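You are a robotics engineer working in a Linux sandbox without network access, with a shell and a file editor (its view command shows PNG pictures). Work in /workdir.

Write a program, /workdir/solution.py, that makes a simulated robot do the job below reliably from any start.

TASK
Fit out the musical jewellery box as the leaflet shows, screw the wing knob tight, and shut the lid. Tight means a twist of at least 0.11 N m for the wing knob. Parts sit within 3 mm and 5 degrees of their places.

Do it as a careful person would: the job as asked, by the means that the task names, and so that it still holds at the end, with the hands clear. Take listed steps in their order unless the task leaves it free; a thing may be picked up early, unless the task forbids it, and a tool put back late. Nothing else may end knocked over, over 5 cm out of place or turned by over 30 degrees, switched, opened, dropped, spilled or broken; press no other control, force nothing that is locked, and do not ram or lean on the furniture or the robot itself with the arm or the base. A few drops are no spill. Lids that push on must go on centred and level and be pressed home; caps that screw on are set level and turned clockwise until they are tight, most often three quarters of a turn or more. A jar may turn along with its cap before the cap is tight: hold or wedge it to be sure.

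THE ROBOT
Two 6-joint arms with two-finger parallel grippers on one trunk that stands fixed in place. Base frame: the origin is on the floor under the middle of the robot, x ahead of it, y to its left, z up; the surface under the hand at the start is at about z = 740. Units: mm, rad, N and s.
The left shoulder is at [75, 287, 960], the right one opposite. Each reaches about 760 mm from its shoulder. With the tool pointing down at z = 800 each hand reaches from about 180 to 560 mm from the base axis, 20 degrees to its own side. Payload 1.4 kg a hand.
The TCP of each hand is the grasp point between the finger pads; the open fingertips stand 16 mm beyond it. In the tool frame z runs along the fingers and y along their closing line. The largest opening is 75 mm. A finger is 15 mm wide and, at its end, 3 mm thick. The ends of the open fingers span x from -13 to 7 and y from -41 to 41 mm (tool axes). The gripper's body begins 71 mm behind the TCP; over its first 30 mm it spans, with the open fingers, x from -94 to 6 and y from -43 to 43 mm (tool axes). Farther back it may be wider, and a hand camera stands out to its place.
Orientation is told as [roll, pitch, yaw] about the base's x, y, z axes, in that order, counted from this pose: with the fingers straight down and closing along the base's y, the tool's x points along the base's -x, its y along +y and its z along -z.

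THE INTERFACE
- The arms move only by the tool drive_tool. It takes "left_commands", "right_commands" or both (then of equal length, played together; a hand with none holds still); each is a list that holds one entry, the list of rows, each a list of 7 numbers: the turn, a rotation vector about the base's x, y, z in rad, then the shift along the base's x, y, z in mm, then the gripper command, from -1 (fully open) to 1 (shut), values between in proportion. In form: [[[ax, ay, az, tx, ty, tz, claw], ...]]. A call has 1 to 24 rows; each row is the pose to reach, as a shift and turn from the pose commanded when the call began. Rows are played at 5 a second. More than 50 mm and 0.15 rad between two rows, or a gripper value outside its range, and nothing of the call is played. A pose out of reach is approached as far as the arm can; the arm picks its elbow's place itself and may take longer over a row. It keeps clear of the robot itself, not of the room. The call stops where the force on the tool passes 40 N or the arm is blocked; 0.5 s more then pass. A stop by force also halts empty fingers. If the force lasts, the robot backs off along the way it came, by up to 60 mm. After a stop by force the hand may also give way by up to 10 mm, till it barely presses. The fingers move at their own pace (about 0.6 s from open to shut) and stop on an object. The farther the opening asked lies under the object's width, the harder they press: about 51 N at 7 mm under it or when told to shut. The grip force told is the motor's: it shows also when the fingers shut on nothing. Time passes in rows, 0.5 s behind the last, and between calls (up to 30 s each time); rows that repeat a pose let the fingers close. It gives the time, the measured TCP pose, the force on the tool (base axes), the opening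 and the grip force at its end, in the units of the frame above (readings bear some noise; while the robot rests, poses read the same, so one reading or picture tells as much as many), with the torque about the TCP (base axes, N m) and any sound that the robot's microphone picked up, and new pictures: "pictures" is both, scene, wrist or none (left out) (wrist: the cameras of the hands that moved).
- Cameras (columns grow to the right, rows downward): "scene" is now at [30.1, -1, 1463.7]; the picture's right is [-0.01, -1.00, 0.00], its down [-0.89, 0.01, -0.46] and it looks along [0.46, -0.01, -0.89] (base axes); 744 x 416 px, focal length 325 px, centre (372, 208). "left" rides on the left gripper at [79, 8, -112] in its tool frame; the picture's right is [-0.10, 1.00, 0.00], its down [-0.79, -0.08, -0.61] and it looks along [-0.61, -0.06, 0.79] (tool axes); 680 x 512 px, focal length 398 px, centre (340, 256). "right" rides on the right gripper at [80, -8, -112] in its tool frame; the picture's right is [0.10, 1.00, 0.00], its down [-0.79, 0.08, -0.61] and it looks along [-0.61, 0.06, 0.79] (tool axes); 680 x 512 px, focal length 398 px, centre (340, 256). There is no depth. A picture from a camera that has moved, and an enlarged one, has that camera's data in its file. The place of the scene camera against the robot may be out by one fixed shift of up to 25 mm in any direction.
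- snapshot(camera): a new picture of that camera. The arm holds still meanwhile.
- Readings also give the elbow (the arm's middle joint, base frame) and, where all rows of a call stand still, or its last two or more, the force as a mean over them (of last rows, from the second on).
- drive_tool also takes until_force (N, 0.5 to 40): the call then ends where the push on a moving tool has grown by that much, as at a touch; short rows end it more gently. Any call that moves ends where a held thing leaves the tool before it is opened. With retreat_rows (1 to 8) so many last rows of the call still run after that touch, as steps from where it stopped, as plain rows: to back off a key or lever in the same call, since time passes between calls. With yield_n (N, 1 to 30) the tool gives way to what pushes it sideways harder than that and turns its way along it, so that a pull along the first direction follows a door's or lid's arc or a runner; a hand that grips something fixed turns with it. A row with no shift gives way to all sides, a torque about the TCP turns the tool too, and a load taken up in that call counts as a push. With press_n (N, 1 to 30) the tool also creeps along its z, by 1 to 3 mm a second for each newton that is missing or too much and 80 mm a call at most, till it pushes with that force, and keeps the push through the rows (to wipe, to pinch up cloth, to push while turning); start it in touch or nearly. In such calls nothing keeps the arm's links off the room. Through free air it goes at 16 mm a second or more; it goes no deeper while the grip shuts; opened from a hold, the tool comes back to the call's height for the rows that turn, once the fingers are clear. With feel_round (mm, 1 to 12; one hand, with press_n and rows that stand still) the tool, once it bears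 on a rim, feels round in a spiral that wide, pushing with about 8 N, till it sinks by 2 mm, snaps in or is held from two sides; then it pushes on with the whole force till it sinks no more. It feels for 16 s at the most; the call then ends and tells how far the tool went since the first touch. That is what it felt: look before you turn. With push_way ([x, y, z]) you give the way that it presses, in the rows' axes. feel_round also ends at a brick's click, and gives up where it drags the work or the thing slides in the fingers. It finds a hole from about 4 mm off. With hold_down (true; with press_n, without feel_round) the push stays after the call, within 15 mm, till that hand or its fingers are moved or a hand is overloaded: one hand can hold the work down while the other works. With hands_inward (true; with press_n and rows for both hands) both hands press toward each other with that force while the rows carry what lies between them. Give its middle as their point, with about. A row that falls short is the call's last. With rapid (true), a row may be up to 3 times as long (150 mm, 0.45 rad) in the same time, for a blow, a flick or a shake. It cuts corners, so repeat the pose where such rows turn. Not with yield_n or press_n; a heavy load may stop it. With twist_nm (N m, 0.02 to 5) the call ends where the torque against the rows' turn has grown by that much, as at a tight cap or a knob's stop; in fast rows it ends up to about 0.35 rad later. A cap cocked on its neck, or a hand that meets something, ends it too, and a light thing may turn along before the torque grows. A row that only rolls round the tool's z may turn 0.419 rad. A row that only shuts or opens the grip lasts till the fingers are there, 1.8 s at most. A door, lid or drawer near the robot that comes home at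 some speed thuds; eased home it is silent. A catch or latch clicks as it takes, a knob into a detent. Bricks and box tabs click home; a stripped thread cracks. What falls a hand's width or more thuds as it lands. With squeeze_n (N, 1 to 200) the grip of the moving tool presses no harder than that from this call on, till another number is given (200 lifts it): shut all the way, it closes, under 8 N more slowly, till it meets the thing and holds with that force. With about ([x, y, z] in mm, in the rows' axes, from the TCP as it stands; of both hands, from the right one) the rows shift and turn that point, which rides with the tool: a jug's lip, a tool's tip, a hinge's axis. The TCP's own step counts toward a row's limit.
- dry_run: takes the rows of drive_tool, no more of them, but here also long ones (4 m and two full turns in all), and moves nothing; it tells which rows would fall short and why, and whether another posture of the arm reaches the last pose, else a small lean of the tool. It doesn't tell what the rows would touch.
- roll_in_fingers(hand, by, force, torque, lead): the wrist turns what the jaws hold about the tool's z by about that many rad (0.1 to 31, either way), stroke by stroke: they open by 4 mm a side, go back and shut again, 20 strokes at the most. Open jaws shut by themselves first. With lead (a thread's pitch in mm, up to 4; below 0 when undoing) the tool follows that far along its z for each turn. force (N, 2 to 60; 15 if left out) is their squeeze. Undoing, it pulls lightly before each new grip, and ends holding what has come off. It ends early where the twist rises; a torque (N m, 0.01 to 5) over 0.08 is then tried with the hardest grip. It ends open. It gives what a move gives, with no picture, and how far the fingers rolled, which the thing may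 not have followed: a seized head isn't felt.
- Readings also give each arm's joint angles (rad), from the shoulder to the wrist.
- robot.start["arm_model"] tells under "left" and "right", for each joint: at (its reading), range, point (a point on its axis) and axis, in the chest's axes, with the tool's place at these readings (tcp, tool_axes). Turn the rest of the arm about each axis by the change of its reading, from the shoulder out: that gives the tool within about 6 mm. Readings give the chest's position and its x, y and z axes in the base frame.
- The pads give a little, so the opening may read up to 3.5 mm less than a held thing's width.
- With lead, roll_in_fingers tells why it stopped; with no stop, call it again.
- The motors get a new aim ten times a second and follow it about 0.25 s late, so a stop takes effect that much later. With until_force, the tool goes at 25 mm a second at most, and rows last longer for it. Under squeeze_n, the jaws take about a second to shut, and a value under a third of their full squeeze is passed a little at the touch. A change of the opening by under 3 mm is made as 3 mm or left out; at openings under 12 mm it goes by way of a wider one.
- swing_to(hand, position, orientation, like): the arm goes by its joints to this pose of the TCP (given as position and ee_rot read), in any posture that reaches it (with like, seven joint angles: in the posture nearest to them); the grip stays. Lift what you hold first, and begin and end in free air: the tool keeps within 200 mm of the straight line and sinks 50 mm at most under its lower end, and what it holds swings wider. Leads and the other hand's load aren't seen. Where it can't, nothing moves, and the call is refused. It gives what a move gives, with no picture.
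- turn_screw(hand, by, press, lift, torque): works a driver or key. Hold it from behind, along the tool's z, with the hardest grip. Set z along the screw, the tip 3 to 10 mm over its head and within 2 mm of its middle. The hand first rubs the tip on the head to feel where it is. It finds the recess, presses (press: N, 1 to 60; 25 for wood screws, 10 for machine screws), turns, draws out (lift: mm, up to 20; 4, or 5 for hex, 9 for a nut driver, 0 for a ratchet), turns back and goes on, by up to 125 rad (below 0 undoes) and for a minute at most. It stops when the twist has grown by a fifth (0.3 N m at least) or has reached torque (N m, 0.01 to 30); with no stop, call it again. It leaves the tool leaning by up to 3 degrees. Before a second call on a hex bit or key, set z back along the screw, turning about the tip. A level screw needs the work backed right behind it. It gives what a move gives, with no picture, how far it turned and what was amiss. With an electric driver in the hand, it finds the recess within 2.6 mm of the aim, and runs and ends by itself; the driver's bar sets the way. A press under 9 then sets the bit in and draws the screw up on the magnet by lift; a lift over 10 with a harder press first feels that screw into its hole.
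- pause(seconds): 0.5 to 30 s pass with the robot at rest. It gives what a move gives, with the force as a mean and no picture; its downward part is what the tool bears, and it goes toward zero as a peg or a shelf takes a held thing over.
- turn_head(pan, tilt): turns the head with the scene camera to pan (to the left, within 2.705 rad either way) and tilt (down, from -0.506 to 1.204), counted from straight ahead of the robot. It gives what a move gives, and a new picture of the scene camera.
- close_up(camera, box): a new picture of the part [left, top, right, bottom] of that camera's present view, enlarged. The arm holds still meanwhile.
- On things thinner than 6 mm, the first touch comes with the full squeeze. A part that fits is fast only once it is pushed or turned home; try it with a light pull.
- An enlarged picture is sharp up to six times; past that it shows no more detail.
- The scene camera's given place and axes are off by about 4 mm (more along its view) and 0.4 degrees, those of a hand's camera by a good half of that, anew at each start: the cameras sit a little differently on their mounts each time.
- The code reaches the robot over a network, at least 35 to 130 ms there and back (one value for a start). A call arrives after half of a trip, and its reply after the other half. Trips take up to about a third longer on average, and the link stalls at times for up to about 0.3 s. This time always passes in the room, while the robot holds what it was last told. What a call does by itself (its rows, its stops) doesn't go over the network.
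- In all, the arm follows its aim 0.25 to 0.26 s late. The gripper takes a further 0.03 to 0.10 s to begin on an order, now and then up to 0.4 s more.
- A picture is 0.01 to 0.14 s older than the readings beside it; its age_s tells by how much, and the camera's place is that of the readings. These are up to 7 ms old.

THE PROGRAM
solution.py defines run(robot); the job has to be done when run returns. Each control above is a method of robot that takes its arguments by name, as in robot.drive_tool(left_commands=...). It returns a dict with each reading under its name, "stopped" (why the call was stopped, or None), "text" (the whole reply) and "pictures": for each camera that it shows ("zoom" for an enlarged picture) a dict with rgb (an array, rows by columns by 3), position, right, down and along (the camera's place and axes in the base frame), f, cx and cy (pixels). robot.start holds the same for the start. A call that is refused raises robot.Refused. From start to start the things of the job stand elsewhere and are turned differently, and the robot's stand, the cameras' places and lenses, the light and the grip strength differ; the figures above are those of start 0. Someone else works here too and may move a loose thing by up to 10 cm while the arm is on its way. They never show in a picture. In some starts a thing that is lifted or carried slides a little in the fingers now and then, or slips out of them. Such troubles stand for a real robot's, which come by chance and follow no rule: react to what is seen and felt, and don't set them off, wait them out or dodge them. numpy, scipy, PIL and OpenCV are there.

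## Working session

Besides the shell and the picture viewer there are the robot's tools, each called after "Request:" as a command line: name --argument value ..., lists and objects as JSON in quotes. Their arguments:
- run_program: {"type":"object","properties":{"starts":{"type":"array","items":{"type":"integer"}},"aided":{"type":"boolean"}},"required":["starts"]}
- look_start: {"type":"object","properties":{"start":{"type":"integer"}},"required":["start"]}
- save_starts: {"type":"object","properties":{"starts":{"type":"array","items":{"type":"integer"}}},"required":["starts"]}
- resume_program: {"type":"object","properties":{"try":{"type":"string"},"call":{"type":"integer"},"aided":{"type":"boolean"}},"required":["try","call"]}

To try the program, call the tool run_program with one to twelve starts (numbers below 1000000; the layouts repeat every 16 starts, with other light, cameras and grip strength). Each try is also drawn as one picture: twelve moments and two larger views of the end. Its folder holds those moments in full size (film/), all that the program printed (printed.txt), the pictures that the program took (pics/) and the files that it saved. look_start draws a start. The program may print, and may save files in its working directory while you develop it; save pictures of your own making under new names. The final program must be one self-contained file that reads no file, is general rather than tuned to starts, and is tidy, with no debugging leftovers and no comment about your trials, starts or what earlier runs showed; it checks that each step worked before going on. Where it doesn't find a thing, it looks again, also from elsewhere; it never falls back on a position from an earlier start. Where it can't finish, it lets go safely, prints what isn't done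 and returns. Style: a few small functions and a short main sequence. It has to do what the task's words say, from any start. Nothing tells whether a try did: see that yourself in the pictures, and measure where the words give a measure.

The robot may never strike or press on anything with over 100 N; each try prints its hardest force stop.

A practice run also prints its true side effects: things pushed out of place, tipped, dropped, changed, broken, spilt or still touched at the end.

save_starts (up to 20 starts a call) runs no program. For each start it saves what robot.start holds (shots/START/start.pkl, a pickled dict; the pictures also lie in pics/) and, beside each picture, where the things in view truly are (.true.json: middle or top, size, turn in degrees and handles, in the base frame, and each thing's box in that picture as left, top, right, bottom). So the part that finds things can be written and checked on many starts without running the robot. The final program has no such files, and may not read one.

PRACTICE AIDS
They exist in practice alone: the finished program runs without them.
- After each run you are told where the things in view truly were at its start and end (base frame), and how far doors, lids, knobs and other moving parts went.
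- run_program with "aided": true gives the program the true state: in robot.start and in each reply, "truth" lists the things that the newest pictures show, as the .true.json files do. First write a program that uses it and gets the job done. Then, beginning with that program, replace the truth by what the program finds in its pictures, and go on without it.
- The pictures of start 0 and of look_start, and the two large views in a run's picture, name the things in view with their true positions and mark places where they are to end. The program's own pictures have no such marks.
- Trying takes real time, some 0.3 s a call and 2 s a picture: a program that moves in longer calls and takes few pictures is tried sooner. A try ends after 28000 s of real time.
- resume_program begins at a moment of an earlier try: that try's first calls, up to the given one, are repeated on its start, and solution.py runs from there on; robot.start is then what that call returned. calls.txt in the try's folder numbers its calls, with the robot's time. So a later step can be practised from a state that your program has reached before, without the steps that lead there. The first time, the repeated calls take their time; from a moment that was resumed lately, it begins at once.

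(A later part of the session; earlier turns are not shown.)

Request:
run_program --starts '[0]' --aided true

```text
start 0: the program ran to its end; ended at 5 s after 10 calls; force stops 0; side effects: none; picture: runs/003_start0/film.png
truly, at the start (base frame, mm): jewellery box middle [440.0, -55.0, 757.0], turned -90.0 degrees; long divider middle [332.0, 202.0, 761.0], turned 15.0 degrees; short divider middle [344.0, 158.0, 761.0], turned 15.0 degrees; short divider middle [355.0, 115.0, 761.0], turned 15.0 degrees; music movement middle [434.0, -292.0, 757.0], turned 152.0 degrees; movement cover middle [355.0, 349.0, 756.0], turned -22.0 degrees; ring roll middle [604.0, -331.0, 757.0], turned -26.0 degrees; ring roll middle [295.0, -402.0, 757.0], turned -42.0 degrees; ring roll middle [615.0, -398.0, 757.0], turned -105.0 degrees; watch pillow middle [287.0, -101.0, 757.0], turned -46.0 degrees; watch pillow middle [425.0, -212.0, 757.0], turned 14.0 degrees; earring pad middle [579.0, -244.0, 755.0], turned -44.0 degrees; divider rack middle [344.0, 158.0, 748.0], turned -75.0 degrees; jewellery box glass lid middle [575.0, -55.0, 753.0], turned to 180.0 degrees (shut 0.0, open 180.0); parts rest middle [378.0, 339.0, 747.0], turned -22.0 degrees
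truly, at the end (base frame, mm): jewellery box middle [440.0, -55.0, 757.0], turned -90.0 degrees; long divider middle [332.0, 202.0, 761.0], turned 15.0 degrees; short divider middle [344.0, 158.0, 761.0], turned 15.0 degrees; short divider middle [355.0, 115.0, 761.0], turned 15.0 degrees; music movement middle [434.0, -292.0, 757.0], turned 152.0 degrees; movement cover middle [355.0, 349.0, 756.0], turned -22.0 degrees; ring roll middle [604.0, -331.0, 757.0], turned -26.0 degrees; ring roll middle [295.0, -402.0, 757.0], turned -42.0 degrees; ring roll middle [615.0, -398.0, 757.0], turned -105.0 degrees; watch pillow middle [287.0, -101.0, 757.0], turned -46.0 degrees; watch pillow middle [425.0, -212.0, 757.0], turned 14.0 degrees; earring pad middle [579.0, -244.0, 755.0], turned -44.0 degrees; wing knob middle [509.0, 225.0, 746.0], turned 23.0 degrees; card drawer middle [388.0, 504.0, 755.0], turned -87.0 degrees; parts rest middle [378.0, 339.0, 747.0], turned -22.0 degrees; card drawer middle [388.0, 615.0, 755.0], turned -94.0 degrees
truly, parts that move: jewellery box glass lid turns from 0 (shut) to 180 (open) degrees: 180 at the start, 180 to 180 on the way, 180 at the end
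time: 3.0
left_position: [197.5, 473.8, 997.7]
left_ee_rot: [0.002, 0.014, 0.026]
left_contact_force: [-0.7, -2.3, -3.0]
left_torque: [-0.01, 0.03, 0.04]
left_finger_gap: 75.0
left_finger_force: 0.0
left_joint angles: [-0.759, -0.066, 0.0, 1.822, 1.395, 1.583, -0.735]
left_elbow: [61.9, 302.1, 1223.1]
right_position: [200.3, -517.4, 997.0]
right_ee_rot: [-0.003, 0.0, -0.026]
right_contact_force: [-1.4, 1.9, -2.7]
right_torque: [0.0, -0.03, -0.07]
right_finger_gap: 75.0
right_finger_force: 0.0
right_joint angles: [-0.869, 0.051, 0.0, 1.705, 1.382, 1.573, -0.843]
right_elbow: [82.0, -325.9, 1223.9]
left joints allow a turn about the tool's z of: [1.222, -3.142]
right joints allow a turn about the tool's z of: [3.142, -1.047]
chest position: [-0.1, -0.1, 960.1]
chest axes: [[1.0, 0.0, 0.0], [0.0, 1.0, 0.0], [0.0, 0.0, 1.0]]
head pan, tilt: [-0.012, 1.087]
3.20 times; it has an f, cx and cy of its own
time: 4.7
left_position: [198.2, 476.4, 998.0]
left_ee_rot: [0.002, 0.011, -0.003]
left_contact_force: [-1.3, -2.9, -2.4]
left_torque: [0.01, 0.08, 0.07]
left_finger_gap: 75.0
left_finger_force: 0.1
left_joint angles: [-0.763, -0.065, 0.0, 1.819, 1.395, 1.58, -0.766]
left_elbow: [61.9, 302.1, 1223.1]
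right_position: [198.8, -517.8, 997.6]
right_ee_rot: [0.003, 0.005, -0.002]
right_contact_force: [-2.4, 2.7, -2.4]
right_torque: [-0.02, 0.0, -0.09]
right_finger_gap: 75.0
right_finger_force: 0.0
right_joint angles: [-0.871, 0.052, 0.0, 1.703, 1.391, 1.573, -0.871]
right_elbow: [82.0, -325.9, 1223.9]
chest position: [-0.1, -0.1, 960.1]
chest axes: [[1.0, 0.0, 0.0], [0.0, 1.0, 0.0], [0.0, 0.0, 1.0]]
head pan, tilt: [0.002, 0.798]
```

```bash
cd /workdir; ls -R runs/003_start0; cat runs/003_start0/calls.txt; cat runs/003_start0/pics/*002*.json
```

```text
runs/003_start0:
calls.txt
film
film.png
pics
printed.txt
solution.py

runs/003_start0/film:
00_0s.png
01_0s.png
02_3s.png
03_3s.png
04_3s.png
05_3s.png
06_5s.png
07_5s.png
08_5s.png
09_5s.png
10_5s.png
11_5s.png

runs/003_start0/pics:
000_left.json
000_left.png
000_right.json
000_right.png
000_scene.json
000_scene.png
001_left.json
001_left.png
001_right.json
001_right.png
001_scene.json
001_scene.png
002_zoom.json
002_zoom.png
003_zoom.json
003_zoom.png
004_zoom.json
004_zoom.png
005_zoom.json
005_zoom.png
006_zoom.json
006_zoom.png
007_zoom.json
007_zoom.png
008_zoom.json
008_zoom.png
009_zoom.json
009_zoom.png
010_scene.json
010_scene.png
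1 3.0 s drive_tool
2 3.0 s close_up
3 3.1 s close_up
4 3.2 s close_up
5 3.2 s close_up
6 3.3 s close_up
7 3.3 s close_up
8 3.4 s close_up
9 3.5 s close_up
10 4.7 s turn_head
{"position": [30.1, -0.9, 1463.7], "right": [-0.0123, -0.9999, 0.0], "down": [-0.8854, 0.0109, -0.4647], "along": [0.4646, -0.0057, -0.8855], "f": 1039.8, "cx": 362.4, "cy": 665.6, "age_s": 0.016}
```

View /workdir/runs/003_start0/film.png

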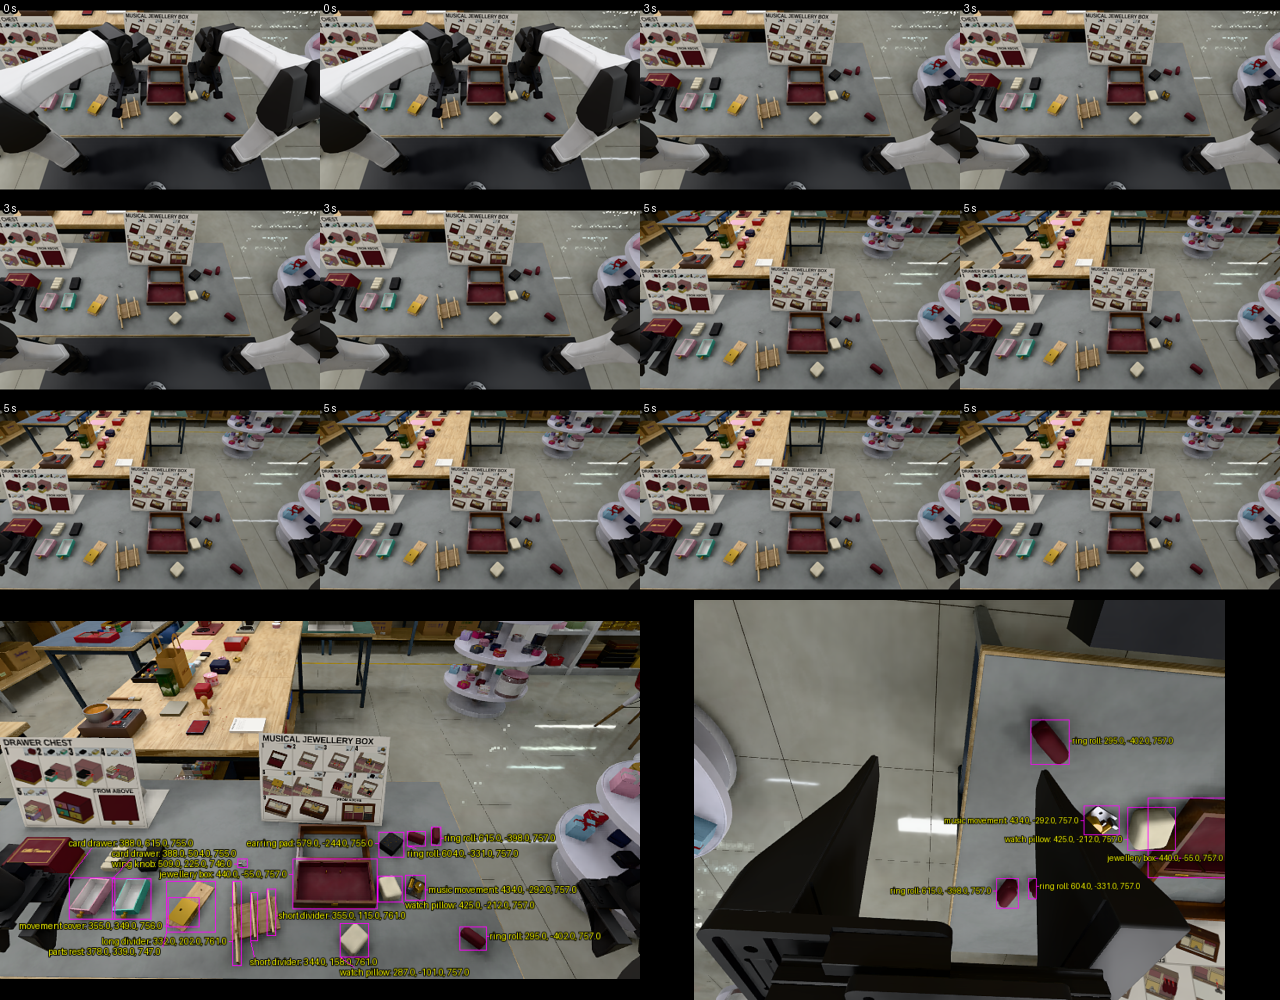

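View /workdir/runs/003_start0/pics/002_zoom.png

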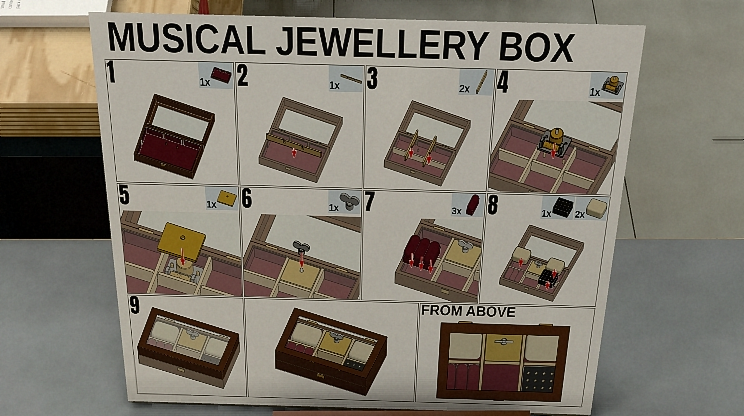

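```bash
cd /workdir; cat > mont.py <<'E'
import sys
from PIL import Image
def mont(files,out,cols=2,scale=1.0):
    ims=[Image.open(f).convert('RGB') for f in files]
    ims=[i.resize((int(i.width*scale),int(i.height*scale)),Image.LANCZOS) for i in ims]
    w=max(i.width for i in ims);h=max(i.height for i in ims)
    rows=(len(ims)+cols-1)//cols
    M=Image.new('RGB',(w*cols,h*rows))
    for k,i in enumerate(ims): M.paste(i,((k%cols)*w,(k//cols)*h))
    M.save(out)
if __name__=='__main__':
    mont(sys.argv[4:],sys.argv[1],int(sys.argv[2]),float(sys.argv[3]))
E
cd runs/003_start0/pics; python3 /workdir/mont.py /tmp/a.png 2 1 003_zoom.png 004_zoom.png 005_zoom.png 006_zoom.png;  python3 /workdir/mont.py /tmp/b.png 2 1 007_zoom.png 008_zoom.png 009_zoom.png 001_scene.png; file *zoom.png
```

```text
bash: file: command not found
```

View /tmp/a.png

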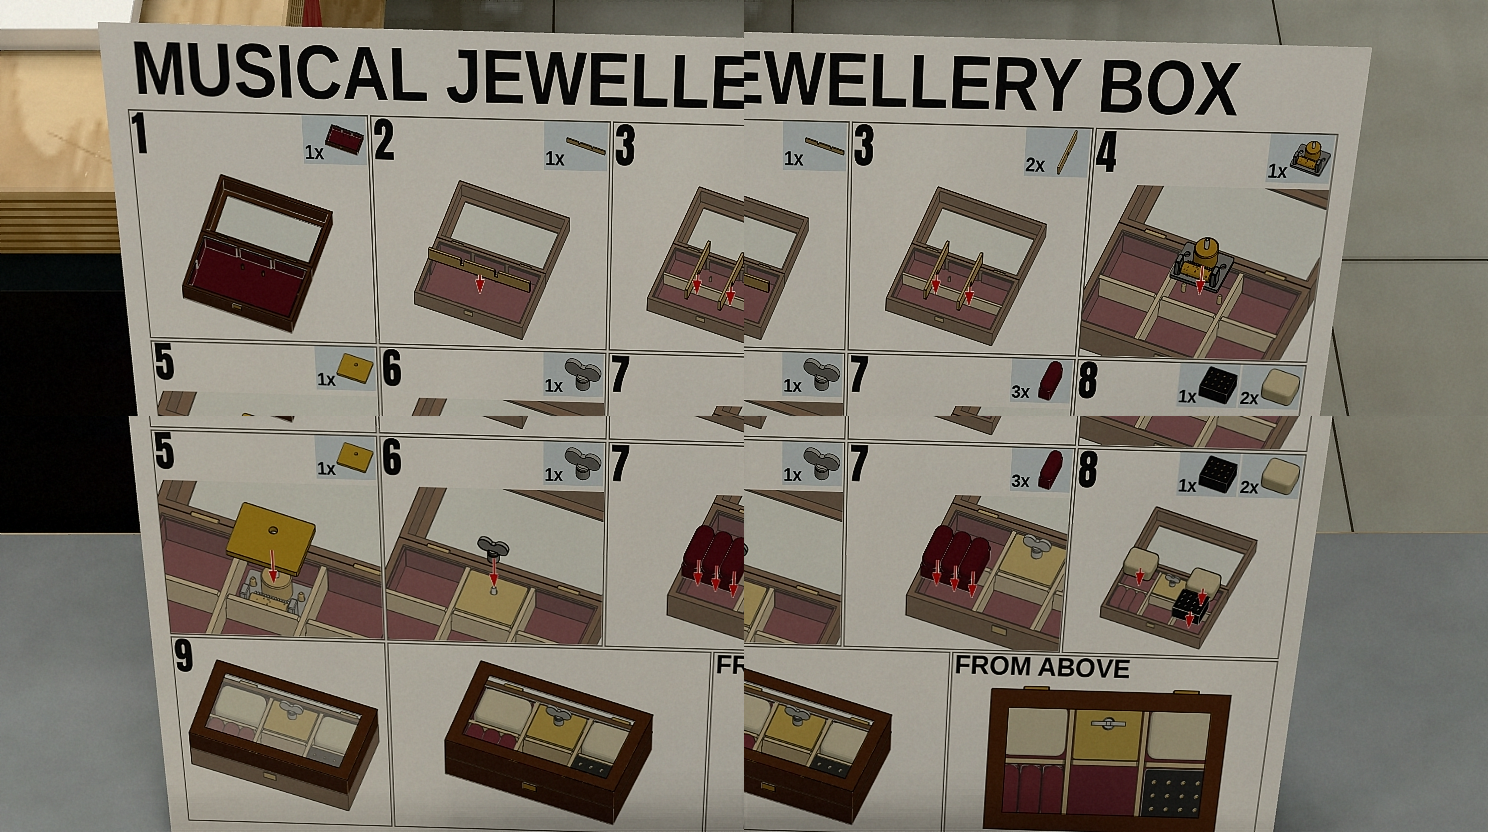

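View /tmp/b.png

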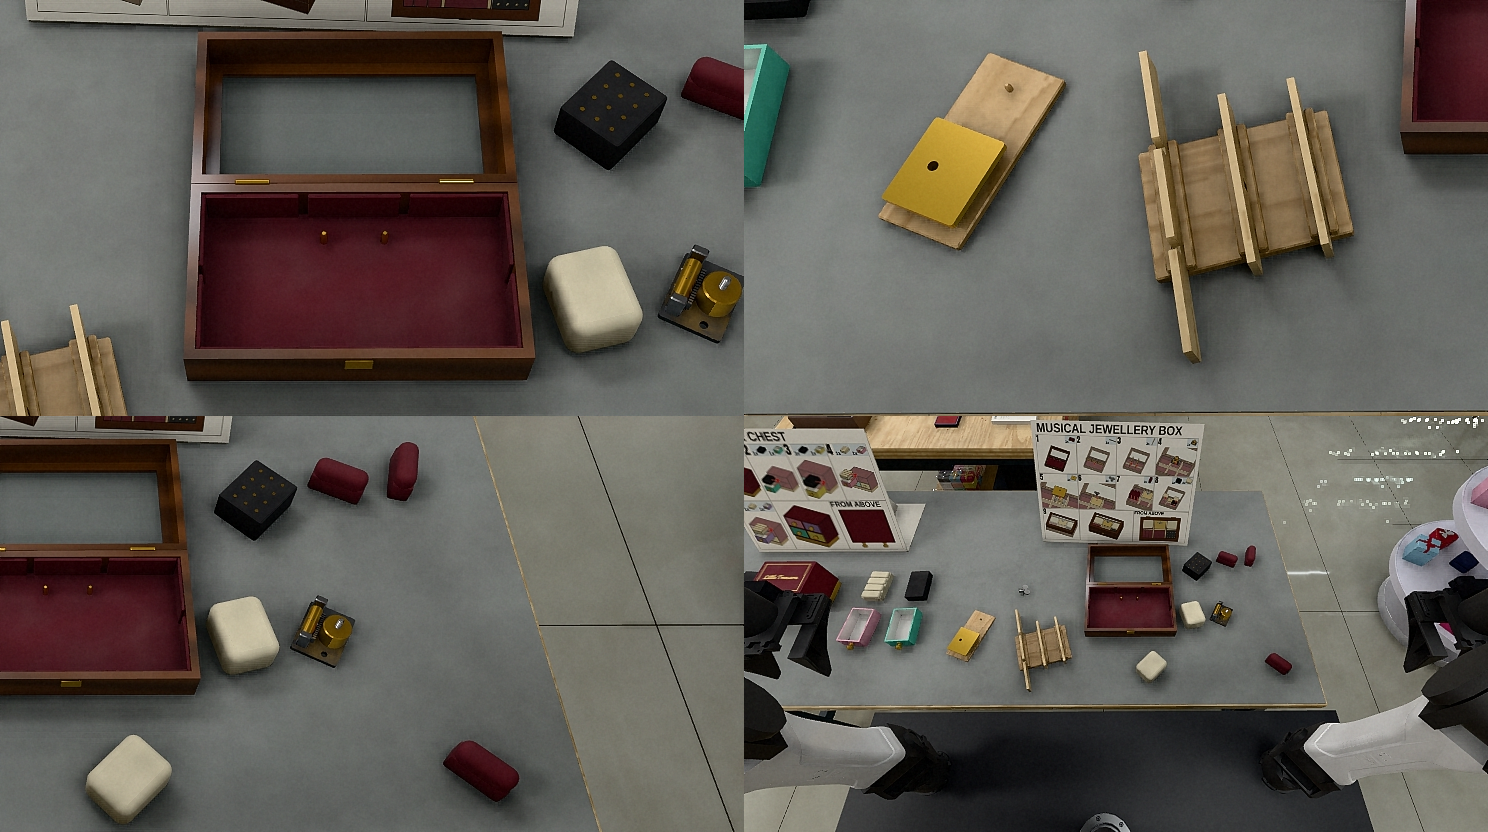

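```bash
cd /workdir; cat > solution.py <<'E'
import numpy as np, pickle
def proj(p,P):
    d=np.array(P)-p['position']; z=d@p['along']
    return np.array([p['cx']+p['f']*(d@p['right'])/z,p['cy']+p['f']*(d@p['down'])/z])
def run(robot):
    def rows(d,n): return [[[0,0,0]+[d[0]*(i+1)/n,d[1]*(i+1)/n,d[2]*(i+1)/n,-1] for i in range(n)]]
    s=robot.start
    dl=np.array([150,500,1000])-s['left_position']; dr=np.array([100,-600,1000])-s['right_position']
    r=robot.drive_tool(left_commands=rows(dl,16),right_commands=rows(dr,16))
    r=robot.turn_head(pan=0,tilt=1.0)
    log=[r]
    p=r['pictures']['scene']
    T={}
    for t in r['truth']: T.setdefault(t['name'],[]).append(t)
    print(list(T))
    def zoom(P,w=62):
        u,v=proj(p,P); h=w*416/744
        u=np.clip(u,w,744-w); v=np.clip(v,h,416-h)
        q=robot.close_up(camera='scene',box=[u-w,v-h,u+w,v+h]); log.append(q)
    b=T['jewellery box'][0]['centre']
    L=T['leaflet'][0]['centre'] if 'leaflet' in T else [b[0]+300,b[1],873]
    zoom(L,130)
    zoom(b)
    for n in ['wing knob','music movement','short divider','parts rest']:
        if n in T: zoom(T[n][0]['centre'])
    pickle.dump(log,open('log.pkl','wb'))
E
```

```text
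(no output)
```

Request:
run_program --starts '[0,1,2,3,4,5,6,7]' --aided true

```text
start 0: the program ran to its end; ended at 5 s after 8 calls; force stops 0; side effects: none; picture: runs/004_start0/film.png
truly, at the start (base frame, mm): jewellery box middle [440.0, -55.0, 757.0], turned -90.0 degrees; long divider middle [332.0, 202.0, 761.0], turned 15.0 degrees; short divider middle [344.0, 158.0, 761.0], turned 15.0 degrees; short divider middle [355.0, 115.0, 761.0], turned 15.0 degrees; music movement middle [434.0, -292.0, 757.0], turned 152.0 degrees; movement cover middle [355.0, 349.0, 756.0], turned -22.0 degrees; ring roll middle [604.0, -331.0, 757.0], turned -26.0 degrees; ring roll middle [295.0, -402.0, 757.0], turned -42.0 degrees; ring roll middle [615.0, -398.0, 757.0], turned -105.0 degrees; watch pillow middle [287.0, -101.0, 757.0], turned -46.0 degrees; watch pillow middle [425.0, -212.0, 757.0], turned 14.0 degrees; earring pad middle [579.0, -244.0, 755.0], turned -44.0 degrees; divider rack middle [344.0, 158.0, 748.0], turned -75.0 degrees; jewellery box glass lid middle [575.0, -55.0, 753.0], turned to 180.0 degrees (shut 0.0, open 180.0); parts rest middle [378.0, 339.0, 747.0], turned -22.0 degrees
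truly, at the end (base frame, mm): jewellery box middle [440.0, -55.0, 757.0], turned -90.0 degrees; long divider middle [332.0, 202.0, 761.0], turned 15.0 degrees; short divider middle [344.0, 158.0, 761.0], turned 15.0 degrees; short divider middle [355.0, 115.0, 761.0], turned 15.0 degrees; music movement middle [434.0, -292.0, 757.0], turned 152.0 degrees; movement cover middle [355.0, 349.0, 756.0], turned -22.0 degrees; ring roll middle [604.0, -331.0, 757.0], turned -26.0 degrees; ring roll middle [295.0, -402.0, 757.0], turned -42.0 degrees; ring roll middle [615.0, -398.0, 757.0], turned -105.0 degrees; watch pillow middle [287.0, -101.0, 757.0], turned -46.0 degrees; watch pillow middle [425.0, -212.0, 757.0], turned 14.0 degrees; earring pad middle [579.0, -244.0, 755.0], turned -44.0 degrees; wing knob middle [509.0, 225.0, 746.0], turned 23.0 degrees; card drawer middle [388.0, 504.0, 755.0], turned -87.0 degrees; card drawer middle [388.0, 615.0, 755.0], turned -94.0 degrees; parts rest middle [378.0, 339.0, 747.0], turned -22.0 degrees
truly, parts that move: jewellery box glass lid turns from 0 (shut) to 180 (open) degrees: 180 at the start, 180 to 180 on the way, 180 at the end
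['jewellery box', 'long divider', 'short divider', 'music movement', 'movement cover', 'ring roll', 'watch pillow', 'earring pad', 'wing knob', 'card drawer', 'parts rest']

start 1: the program ran to its end; ended at 6 s after 8 calls; force stops 0; side effects: none; picture: runs/004_start1/film.png
truly, at the start (base frame, mm): jewellery box middle [396.0, -146.0, 757.0], turned -88.0 degrees; long divider middle [308.0, 95.0, 761.0], turned 4.0 degrees; short divider middle [311.0, 50.0, 761.0], turned 4.0 degrees; short divider middle [314.0, 5.0, 761.0], turned 4.0 degrees; music movement middle [377.0, -442.0, 757.0], turned 125.0 degrees; movement cover middle [295.0, 251.0, 756.0], turned 24.0 degrees; ring roll middle [254.0, -191.0, 757.0], turned -143.0 degrees; ring roll middle [243.0, -56.0, 757.0], turned 59.0 degrees; ring roll middle [198.0, -496.0, 757.0], turned -44.0 degrees; watch pillow middle [405.0, -341.0, 757.0], turned 46.0 degrees; watch pillow middle [251.0, -401.0, 757.0], turned 40.0 degrees; earring pad middle [512.0, -415.0, 755.0], turned -5.0 degrees; wing knob middle [515.0, 143.0, 746.0], turned -45.0 degrees; divider rack middle [311.0, 50.0, 748.0], turned -86.0 degrees; parts rest middle [318.0, 261.0, 747.0], turned 24.0 degrees; jewellery box glass lid middle [530.0, -141.0, 753.0], turned to 180.0 degrees (shut 0.0, open 180.0)
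truly, at the end (base frame, mm): jewellery box middle [396.0, -146.0, 757.0], turned -88.0 degrees; long divider middle [308.0, 95.0, 761.0], turned 4.0 degrees; short divider middle [311.0, 50.0, 761.0], turned 4.0 degrees; short divider middle [314.0, 5.0, 761.0], turned 4.0 degrees; music movement middle [377.0, -442.0, 757.0], turned 125.0 degrees; movement cover middle [295.0, 251.0, 756.0], turned 24.0 degrees; ring roll middle [254.0, -191.0, 757.0], turned -143.0 degrees; ring roll middle [243.0, -56.0, 757.0], turned 59.0 degrees; ring roll middle [198.0, -496.0, 757.0], turned -44.0 degrees; watch pillow middle [405.0, -341.0, 757.0], turned 46.0 degrees; watch pillow middle [251.0, -401.0, 757.0], turned 40.0 degrees; earring pad middle [512.0, -415.0, 755.0], turned -5.0 degrees; wing knob middle [515.0, 143.0, 746.0], turned -45.0 degrees; card drawer middle [338.0, 454.0, 755.0], turned -87.0 degrees; card drawer middle [338.0, 565.0, 755.0], turned -94.0 degrees; parts rest middle [318.0, 261.0, 747.0], turned 24.0 degrees
truly, parts that move: jewellery box glass lid turns from 0 (shut) to 180 (open) degrees: 180 at the start, 180 to 180 on the way, 180 at the end
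['jewellery box', 'long divider', 'short divider', 'music movement', 'movement cover', 'ring roll', 'watch pillow', 'earring pad', 'wing knob', 'card drawer', 'parts rest']

start 2: the program ran to its end; ended at 5 s after 8 calls; force stops 0; side effects: none; picture: runs/004_start2/film.png
truly, at the start (base frame, mm): jewellery box middle [425.0, -41.0, 757.0], turned -88.0 degrees; long divider middle [414.0, 207.0, 761.0], turned 13.0 degrees; short divider middle [424.0, 164.0, 761.0], turned 13.0 degrees; short divider middle [435.0, 120.0, 761.0], turned 13.0 degrees; music movement middle [305.0, -213.0, 757.0], turned 91.0 degrees; movement cover middle [362.0, 321.0, 756.0], turned 17.0 degrees; ring roll middle [429.0, -362.0, 757.0], turned 102.0 degrees; ring roll middle [295.0, -87.0, 757.0], turned 134.0 degrees; ring roll middle [552.0, -398.0, 757.0], turned -102.0 degrees; watch pillow middle [551.0, -228.0, 757.0], turned -64.0 degrees; watch pillow middle [244.0, -414.0, 757.0], turned -33.0 degrees; earring pad middle [388.0, -273.0, 755.0], turned -169.0 degrees; divider rack middle [424.0, 164.0, 748.0], turned -77.0 degrees; parts rest middle [386.0, 328.0, 747.0], turned 17.0 degrees; jewellery box glass lid middle [560.0, -36.0, 753.0], turned to 180.0 degrees (shut 0.0, open 180.0); leaflet middle [734.0, -55.0, 873.0], turned -90.0 degrees
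truly, at the end (base frame, mm): jewellery box middle [425.0, -41.0, 757.0], turned -88.0 degrees; long divider middle [414.0, 207.0, 761.0], turned 13.0 degrees; short divider middle [424.0, 164.0, 761.0], turned 13.0 degrees; short divider middle [435.0, 120.0, 761.0], turned 13.0 degrees; music movement middle [305.0, -213.0, 757.0], turned 91.0 degrees; movement cover middle [362.0, 321.0, 756.0], turned 17.0 degrees; ring roll middle [429.0, -362.0, 757.0], turned 102.0 degrees; ring roll middle [295.0, -87.0, 757.0], turned 134.0 degrees; ring roll middle [552.0, -398.0, 757.0], turned -102.0 degrees; watch pillow middle [551.0, -228.0, 757.0], turned -64.0 degrees; watch pillow middle [244.0, -414.0, 757.0], turned -33.0 degrees; earring pad middle [388.0, -273.0, 755.0], turned -169.0 degrees; wing knob middle [573.0, 260.0, 746.0], turned -16.0 degrees; card drawer middle [338.0, 504.0, 755.0], turned -87.0 degrees; card drawer middle [338.0, 615.0, 755.0], turned -94.0 degrees; parts rest middle [386.0, 328.0, 747.0], turned 17.0 degrees
truly, parts that move: jewellery box glass lid turns from 0 (shut) to 180 (open) degrees: 180 at the start, 180 to 180 on the way, 180 at the end
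['jewellery box', 'long divider', 'short divider', 'music movement', 'movement cover', 'ring roll', 'watch pillow', 'earring pad', 'wing knob', 'card drawer', 'parts rest']

start 3: the program ran to its end; ended at 6 s after 7 calls; force stops 0; side effects: none; picture: runs/004_start3/film.png
truly, at the start (base frame, mm): jewellery box middle [352.0, -190.0, 757.0], turned -87.0 degrees; long divider middle [472.0, 79.0, 761.0], turned 3.0 degrees; short divider middle [475.0, 34.0, 761.0], turned 3.0 degrees; short divider middle [477.0, -11.0, 761.0], turned 3.0 degrees; music movement middle [436.0, -489.0, 757.0], turned 10.0 degrees; movement cover middle [418.0, 152.0, 756.0], turned 1.0 degrees; ring roll middle [622.0, -441.0, 757.0], turned 99.0 degrees; ring roll middle [313.0, -488.0, 757.0], turned -127.0 degrees; ring roll middle [581.0, -538.0, 757.0], turned -83.0 degrees; watch pillow middle [525.0, -370.0, 757.0], turned -136.0 degrees; watch pillow middle [312.0, -383.0, 757.0], turned -133.0 degrees; earring pad middle [379.0, -578.0, 755.0], turned 140.0 degrees; wing knob middle [323.0, 96.0, 746.0], turned -159.0 degrees; divider rack middle [475.0, 34.0, 748.0], turned -87.0 degrees; parts rest middle [443.0, 152.0, 747.0], turned 1.0 degrees; jewellery box glass lid middle [487.0, -183.0, 753.0], turned to 180.0 degrees (shut 0.0, open 180.0)
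truly, at the end (base frame, mm): jewellery box middle [352.0, -190.0, 757.0], turned -87.0 degrees; long divider middle [472.0, 79.0, 761.0], turned 3.0 degrees; short divider middle [475.0, 34.0, 761.0], turned 3.0 degrees; short divider middle [477.0, -11.0, 761.0], turned 3.0 degrees; music movement middle [436.0, -489.0, 757.0], turned 10.0 degrees; movement cover middle [418.0, 152.0, 756.0], turned 1.0 degrees; ring roll middle [622.0, -441.0, 757.0], turned 99.0 degrees; ring roll middle [313.0, -488.0, 757.0], turned -127.0 degrees; ring roll middle [581.0, -538.0, 757.0], turned -83.0 degrees; watch pillow middle [525.0, -370.0, 757.0], turned -136.0 degrees; watch pillow middle [312.0, -383.0, 757.0], turned -133.0 degrees; earring pad middle [379.0, -578.0, 755.0], turned 140.0 degrees; wing knob middle [323.0, 96.0, 746.0], turned -159.0 degrees; card drawer middle [338.0, 466.0, 755.0], turned -94.0 degrees; card drawer middle [338.0, 355.0, 755.0], turned -87.0 degrees; drawer chest case middle [442.0, 635.0, 785.0], turned -90.0 degrees
truly, parts that move: jewellery box glass lid turns from 0 (shut) to 180 (open) degrees: 180 at the start, 180 to 180 on the way, 180 at the end
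['jewellery box', 'long divider', 'short divider', 'music movement', 'movement cover', 'ring roll', 'watch pillow', 'earring pad', 'wing knob', 'card drawer', 'drawer chest case']

start 4: the program ran to its end; ended at 6 s after 7 calls; force stops 0; side effects: none; picture: runs/004_start4/film.png
truly, at the start (base frame, mm): jewellery box middle [521.0, 61.0, 757.0], turned -85.0 degrees; long divider middle [572.0, 331.0, 761.0], turned -4.0 degrees; short divider middle [569.0, 286.0, 761.0], turned -4.0 degrees; short divider middle [566.0, 241.0, 761.0], turned -4.0 degrees; music movement middle [503.0, -305.0, 757.0], turned -170.0 degrees; movement cover middle [533.0, 409.0, 756.0], turned -4.0 degrees; ring roll middle [384.0, -4.0, 757.0], turned -43.0 degrees; ring roll middle [482.0, -109.0, 757.0], turned 151.0 degrees; ring roll middle [373.0, -330.0, 757.0], turned -134.0 degrees; watch pillow middle [581.0, -210.0, 757.0], turned -168.0 degrees; watch pillow middle [571.0, -132.0, 757.0], turned -10.0 degrees; earring pad middle [779.0, -351.0, 755.0], turned -32.0 degrees; wing knob middle [339.0, 199.0, 746.0], turned -142.0 degrees; divider rack middle [569.0, 286.0, 748.0], turned -94.0 degrees; parts rest middle [558.0, 407.0, 747.0], turned -4.0 degrees
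truly, at the end (base frame, mm): jewellery box middle [521.0, 61.0, 757.0], turned -85.0 degrees; long divider middle [572.0, 331.0, 761.0], turned -4.0 degrees; short divider middle [569.0, 286.0, 761.0], turned -4.0 degrees; short divider middle [566.0, 241.0, 761.0], turned -4.0 degrees; music movement middle [503.0, -305.0, 757.0], turned -170.0 degrees; movement cover middle [533.0, 409.0, 756.0], turned -4.0 degrees; ring roll middle [384.0, -4.0, 757.0], turned -43.0 degrees; ring roll middle [482.0, -109.0, 757.0], turned 151.0 degrees; ring roll middle [373.0, -330.0, 757.0], turned -134.0 degrees; watch pillow middle [581.0, -210.0, 757.0], turned -168.0 degrees; watch pillow middle [571.0, -132.0, 757.0], turned -10.0 degrees; earring pad middle [779.0, -351.0, 755.0], turned -32.0 degrees; wing knob middle [339.0, 199.0, 746.0], turned -142.0 degrees; card drawer middle [488.0, 604.0, 755.0], turned -87.0 degrees
['jewellery box', 'long divider', 'short divider', 'music movement', 'movement cover', 'ring roll', 'watch pillow', 'earring pad', 'wing knob', 'card drawer']

start 5: the program ran to its end; ended at 5 s after 7 calls; force stops 0; side effects: none; picture: runs/004_start5/film.png
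truly, at the start (base frame, mm): jewellery box middle [362.0, -155.0, 757.0], turned -80.0 degrees; long divider middle [279.0, 104.0, 761.0], turned -24.0 degrees; short divider middle [260.0, 63.0, 761.0], turned -24.0 degrees; short divider middle [242.0, 22.0, 761.0], turned -24.0 degrees; music movement middle [203.0, -537.0, 757.0], turned -107.0 degrees; movement cover middle [227.0, 229.0, 756.0], turned -2.0 degrees; ring roll middle [311.0, -351.0, 757.0], turned 53.0 degrees; ring roll middle [277.0, -488.0, 757.0], turned 50.0 degrees; ring roll middle [182.0, -360.0, 757.0], turned 114.0 degrees; watch pillow middle [407.0, -359.0, 757.0], turned 96.0 degrees; watch pillow middle [192.0, -282.0, 757.0], turned -106.0 degrees; earring pad middle [389.0, -470.0, 755.0], turned 57.0 degrees; wing knob middle [419.0, 143.0, 746.0], turned -164.0 degrees; divider rack middle [260.0, 63.0, 748.0], turned -114.0 degrees; parts rest middle [252.0, 228.0, 747.0], turned -2.0 degrees; jewellery box glass lid middle [495.0, -131.0, 753.0], turned to 180.0 degrees (shut 0.0, open 180.0)
truly, at the end (base frame, mm): jewellery box middle [362.0, -155.0, 757.0], turned -80.0 degrees; long divider middle [279.0, 104.0, 761.0], turned -24.0 degrees; short divider middle [260.0, 63.0, 761.0], turned -24.0 degrees; short divider middle [242.0, 22.0, 761.0], turned -24.0 degrees; music movement middle [203.0, -537.0, 757.0], turned -107.0 degrees; movement cover middle [227.0, 229.0, 756.0], turned -2.0 degrees; ring roll middle [311.0, -351.0, 757.0], turned 53.0 degrees; ring roll middle [277.0, -488.0, 757.0], turned 50.0 degrees; ring roll middle [182.0, -360.0, 757.0], turned 114.0 degrees; watch pillow middle [407.0, -359.0, 757.0], turned 96.0 degrees; watch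 pillow middle [192.0, -282.0, 757.0], turned -106.0 degrees; earring pad middle [389.0, -470.0, 755.0], turned 57.0 degrees; wing knob middle [419.0, 143.0, 746.0], turned -164.0 degrees; card drawer middle [288.0, 515.0, 755.0], turned -94.0 degrees; card drawer middle [288.0, 404.0, 755.0], turned -87.0 degrees; ring pad middle [420.0, 515.0, 751.0], turned -93.0 degrees
truly, parts that move: jewellery box glass lid turns from 0 (shut) to 180 (open) degrees: 180 at the start, 180 to 180 on the way, 180 at the end
['jewellery box', 'long divider', 'short divider', 'music movement', 'movement cover', 'ring roll', 'watch pillow', 'earring pad', 'wing knob', 'card drawer', 'ring pad']

start 6: the program ran to its end; ended at 5 s after 7 calls; force stops 0; side effects: none; picture: runs/004_start6/film.png
truly, at the start (base frame, mm): jewellery box middle [507.0, -33.0, 757.0], turned -174.0 degrees; long divider middle [353.0, 208.0, 761.0], turned -13.0 degrees; short divider middle [342.0, 164.0, 761.0], turned -13.0 degrees; short divider middle [332.0, 120.0, 761.0], turned -13.0 degrees; music movement middle [305.0, -313.0, 757.0], turned 11.0 degrees; movement cover middle [510.0, 317.0, 756.0], turned 24.0 degrees; ring roll middle [285.0, -143.0, 757.0], turned -17.0 degrees; ring roll middle [386.0, -300.0, 757.0], turned 93.0 degrees; ring roll middle [331.0, -140.0, 757.0], turned -2.0 degrees; watch pillow middle [492.0, -400.0, 757.0], turned 156.0 degrees; watch pillow middle [588.0, -303.0, 757.0], turned 175.0 degrees; earring pad middle [392.0, -381.0, 755.0], turned 10.0 degrees; wing knob middle [427.0, 368.0, 746.0], turned -83.0 degrees; divider rack middle [342.0, 164.0, 748.0], turned -103.0 degrees; jewellery box glass lid middle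 [520.0, -167.0, 753.0], turned to 180.0 degrees (shut 0.0, open 180.0); parts rest middle [533.0, 327.0, 747.0], turned 24.0 degrees
truly, at the end (base frame, mm): jewellery box middle [507.0, -33.0, 757.0], turned -174.0 degrees; long divider middle [353.0, 208.0, 761.0], turned -13.0 degrees; short divider middle [342.0, 164.0, 761.0], turned -13.0 degrees; short divider middle [332.0, 120.0, 761.0], turned -13.0 degrees; music movement middle [305.0, -313.0, 757.0], turned 11.0 degrees; movement cover middle [510.0, 317.0, 756.0], turned 24.0 degrees; ring roll middle [285.0, -143.0, 757.0], turned -17.0 degrees; ring roll middle [386.0, -300.0, 757.0], turned 93.0 degrees; ring roll middle [331.0, -140.0, 757.0], turned -2.0 degrees; watch pillow middle [492.0, -400.0, 757.0], turned 156.0 degrees; watch pillow middle [588.0, -303.0, 757.0], turned 175.0 degrees; earring pad middle [392.0, -381.0, 755.0], turned 10.0 degrees; wing knob middle [427.0, 368.0, 746.0], turned -83.0 degrees; card drawer middle [388.0, 504.0, 755.0], turned -87.0 degrees; card drawer middle [388.0, 615.0, 755.0], turned -94.0 degrees; brooch pad middle [520.0, 505.0, 751.0], turned -87.0 degrees
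truly, parts that move: jewellery box glass lid turns from 0 (shut) to 180 (open) degrees: 180 at the start, 180 to 180 on the way, 180 at the end
['jewellery box', 'long divider', 'short divider', 'music movement', 'movement cover', 'ring roll', 'watch pillow', 'earring pad', 'wing knob', 'card drawer', 'brooch pad']

start 7: the program ran to its end; ended at 6 s after 8 calls; force stops 0; side effects: none; picture: runs/004_start7/film.png
truly, at the start (base frame, mm): jewellery box middle [430.0, -10.0, 757.0], turned -86.0 degrees; long divider middle [468.0, 270.0, 761.0], turned 0.0 degrees; short divider middle [468.0, 225.0, 761.0], turned 0.0 degrees; short divider middle [468.0, 180.0, 761.0], turned 0.0 degrees; music movement middle [595.0, -284.0, 757.0], turned -109.0 degrees; movement cover middle [383.0, 375.0, 756.0], turned -7.0 degrees; ring roll middle [296.0, -321.0, 757.0], turned -96.0 degrees; ring roll middle [391.0, -344.0, 757.0], turned 70.0 degrees; ring roll middle [339.0, -407.0, 757.0], turned 95.0 degrees; watch pillow middle [446.0, -223.0, 757.0], turned 60.0 degrees; watch pillow middle [557.0, -182.0, 757.0], turned 126.0 degrees; earring pad middle [543.0, -386.0, 755.0], turned 3.0 degrees; wing knob middle [565.0, 194.0, 746.0], turned -104.0 degrees; card drawer middle [388.0, 554.0, 755.0], turned -87.0 degrees; parts rest middle [408.0, 372.0, 747.0], turned -7.0 degrees; card drawer middle [388.0, 665.0, 755.0], turned -94.0 degrees
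truly, at the end (base frame, mm): jewellery box middle [430.0, -10.0, 757.0], turned -86.0 degrees; long divider middle [468.0, 270.0, 761.0], turned 0.0 degrees; short divider middle [468.0, 225.0, 761.0], turned 0.0 degrees; short divider middle [468.0, 180.0, 761.0], turned 0.0 degrees; music movement middle [595.0, -284.0, 757.0], turned -109.0 degrees; movement cover middle [383.0, 375.0, 756.0], turned -7.0 degrees; ring roll middle [296.0, -321.0, 757.0], turned -96.0 degrees; ring roll middle [391.0, -344.0, 757.0], turned 70.0 degrees; ring roll middle [339.0, -407.0, 757.0], turned 95.0 degrees; watch pillow middle [446.0, -223.0, 757.0], turned 60.0 degrees; watch pillow middle [557.0, -182.0, 757.0], turned 126.0 degrees; earring pad middle [543.0, -386.0, 755.0], turned 3.0 degrees; wing knob middle [565.0, 194.0, 746.0], turned -104.0 degrees; card drawer middle [388.0, 554.0, 755.0], turned -87.0 degrees; card drawer middle [388.0, 665.0, 755.0], turned -94.0 degrees; parts rest middle [408.0, 372.0, 747.0], turned -7.0 degrees
['jewellery box', 'long divider', 'short divider', 'music movement', 'movement cover', 'ring roll', 'watch pillow', 'earring pad', 'wing knob', 'card drawer', 'parts rest']
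```

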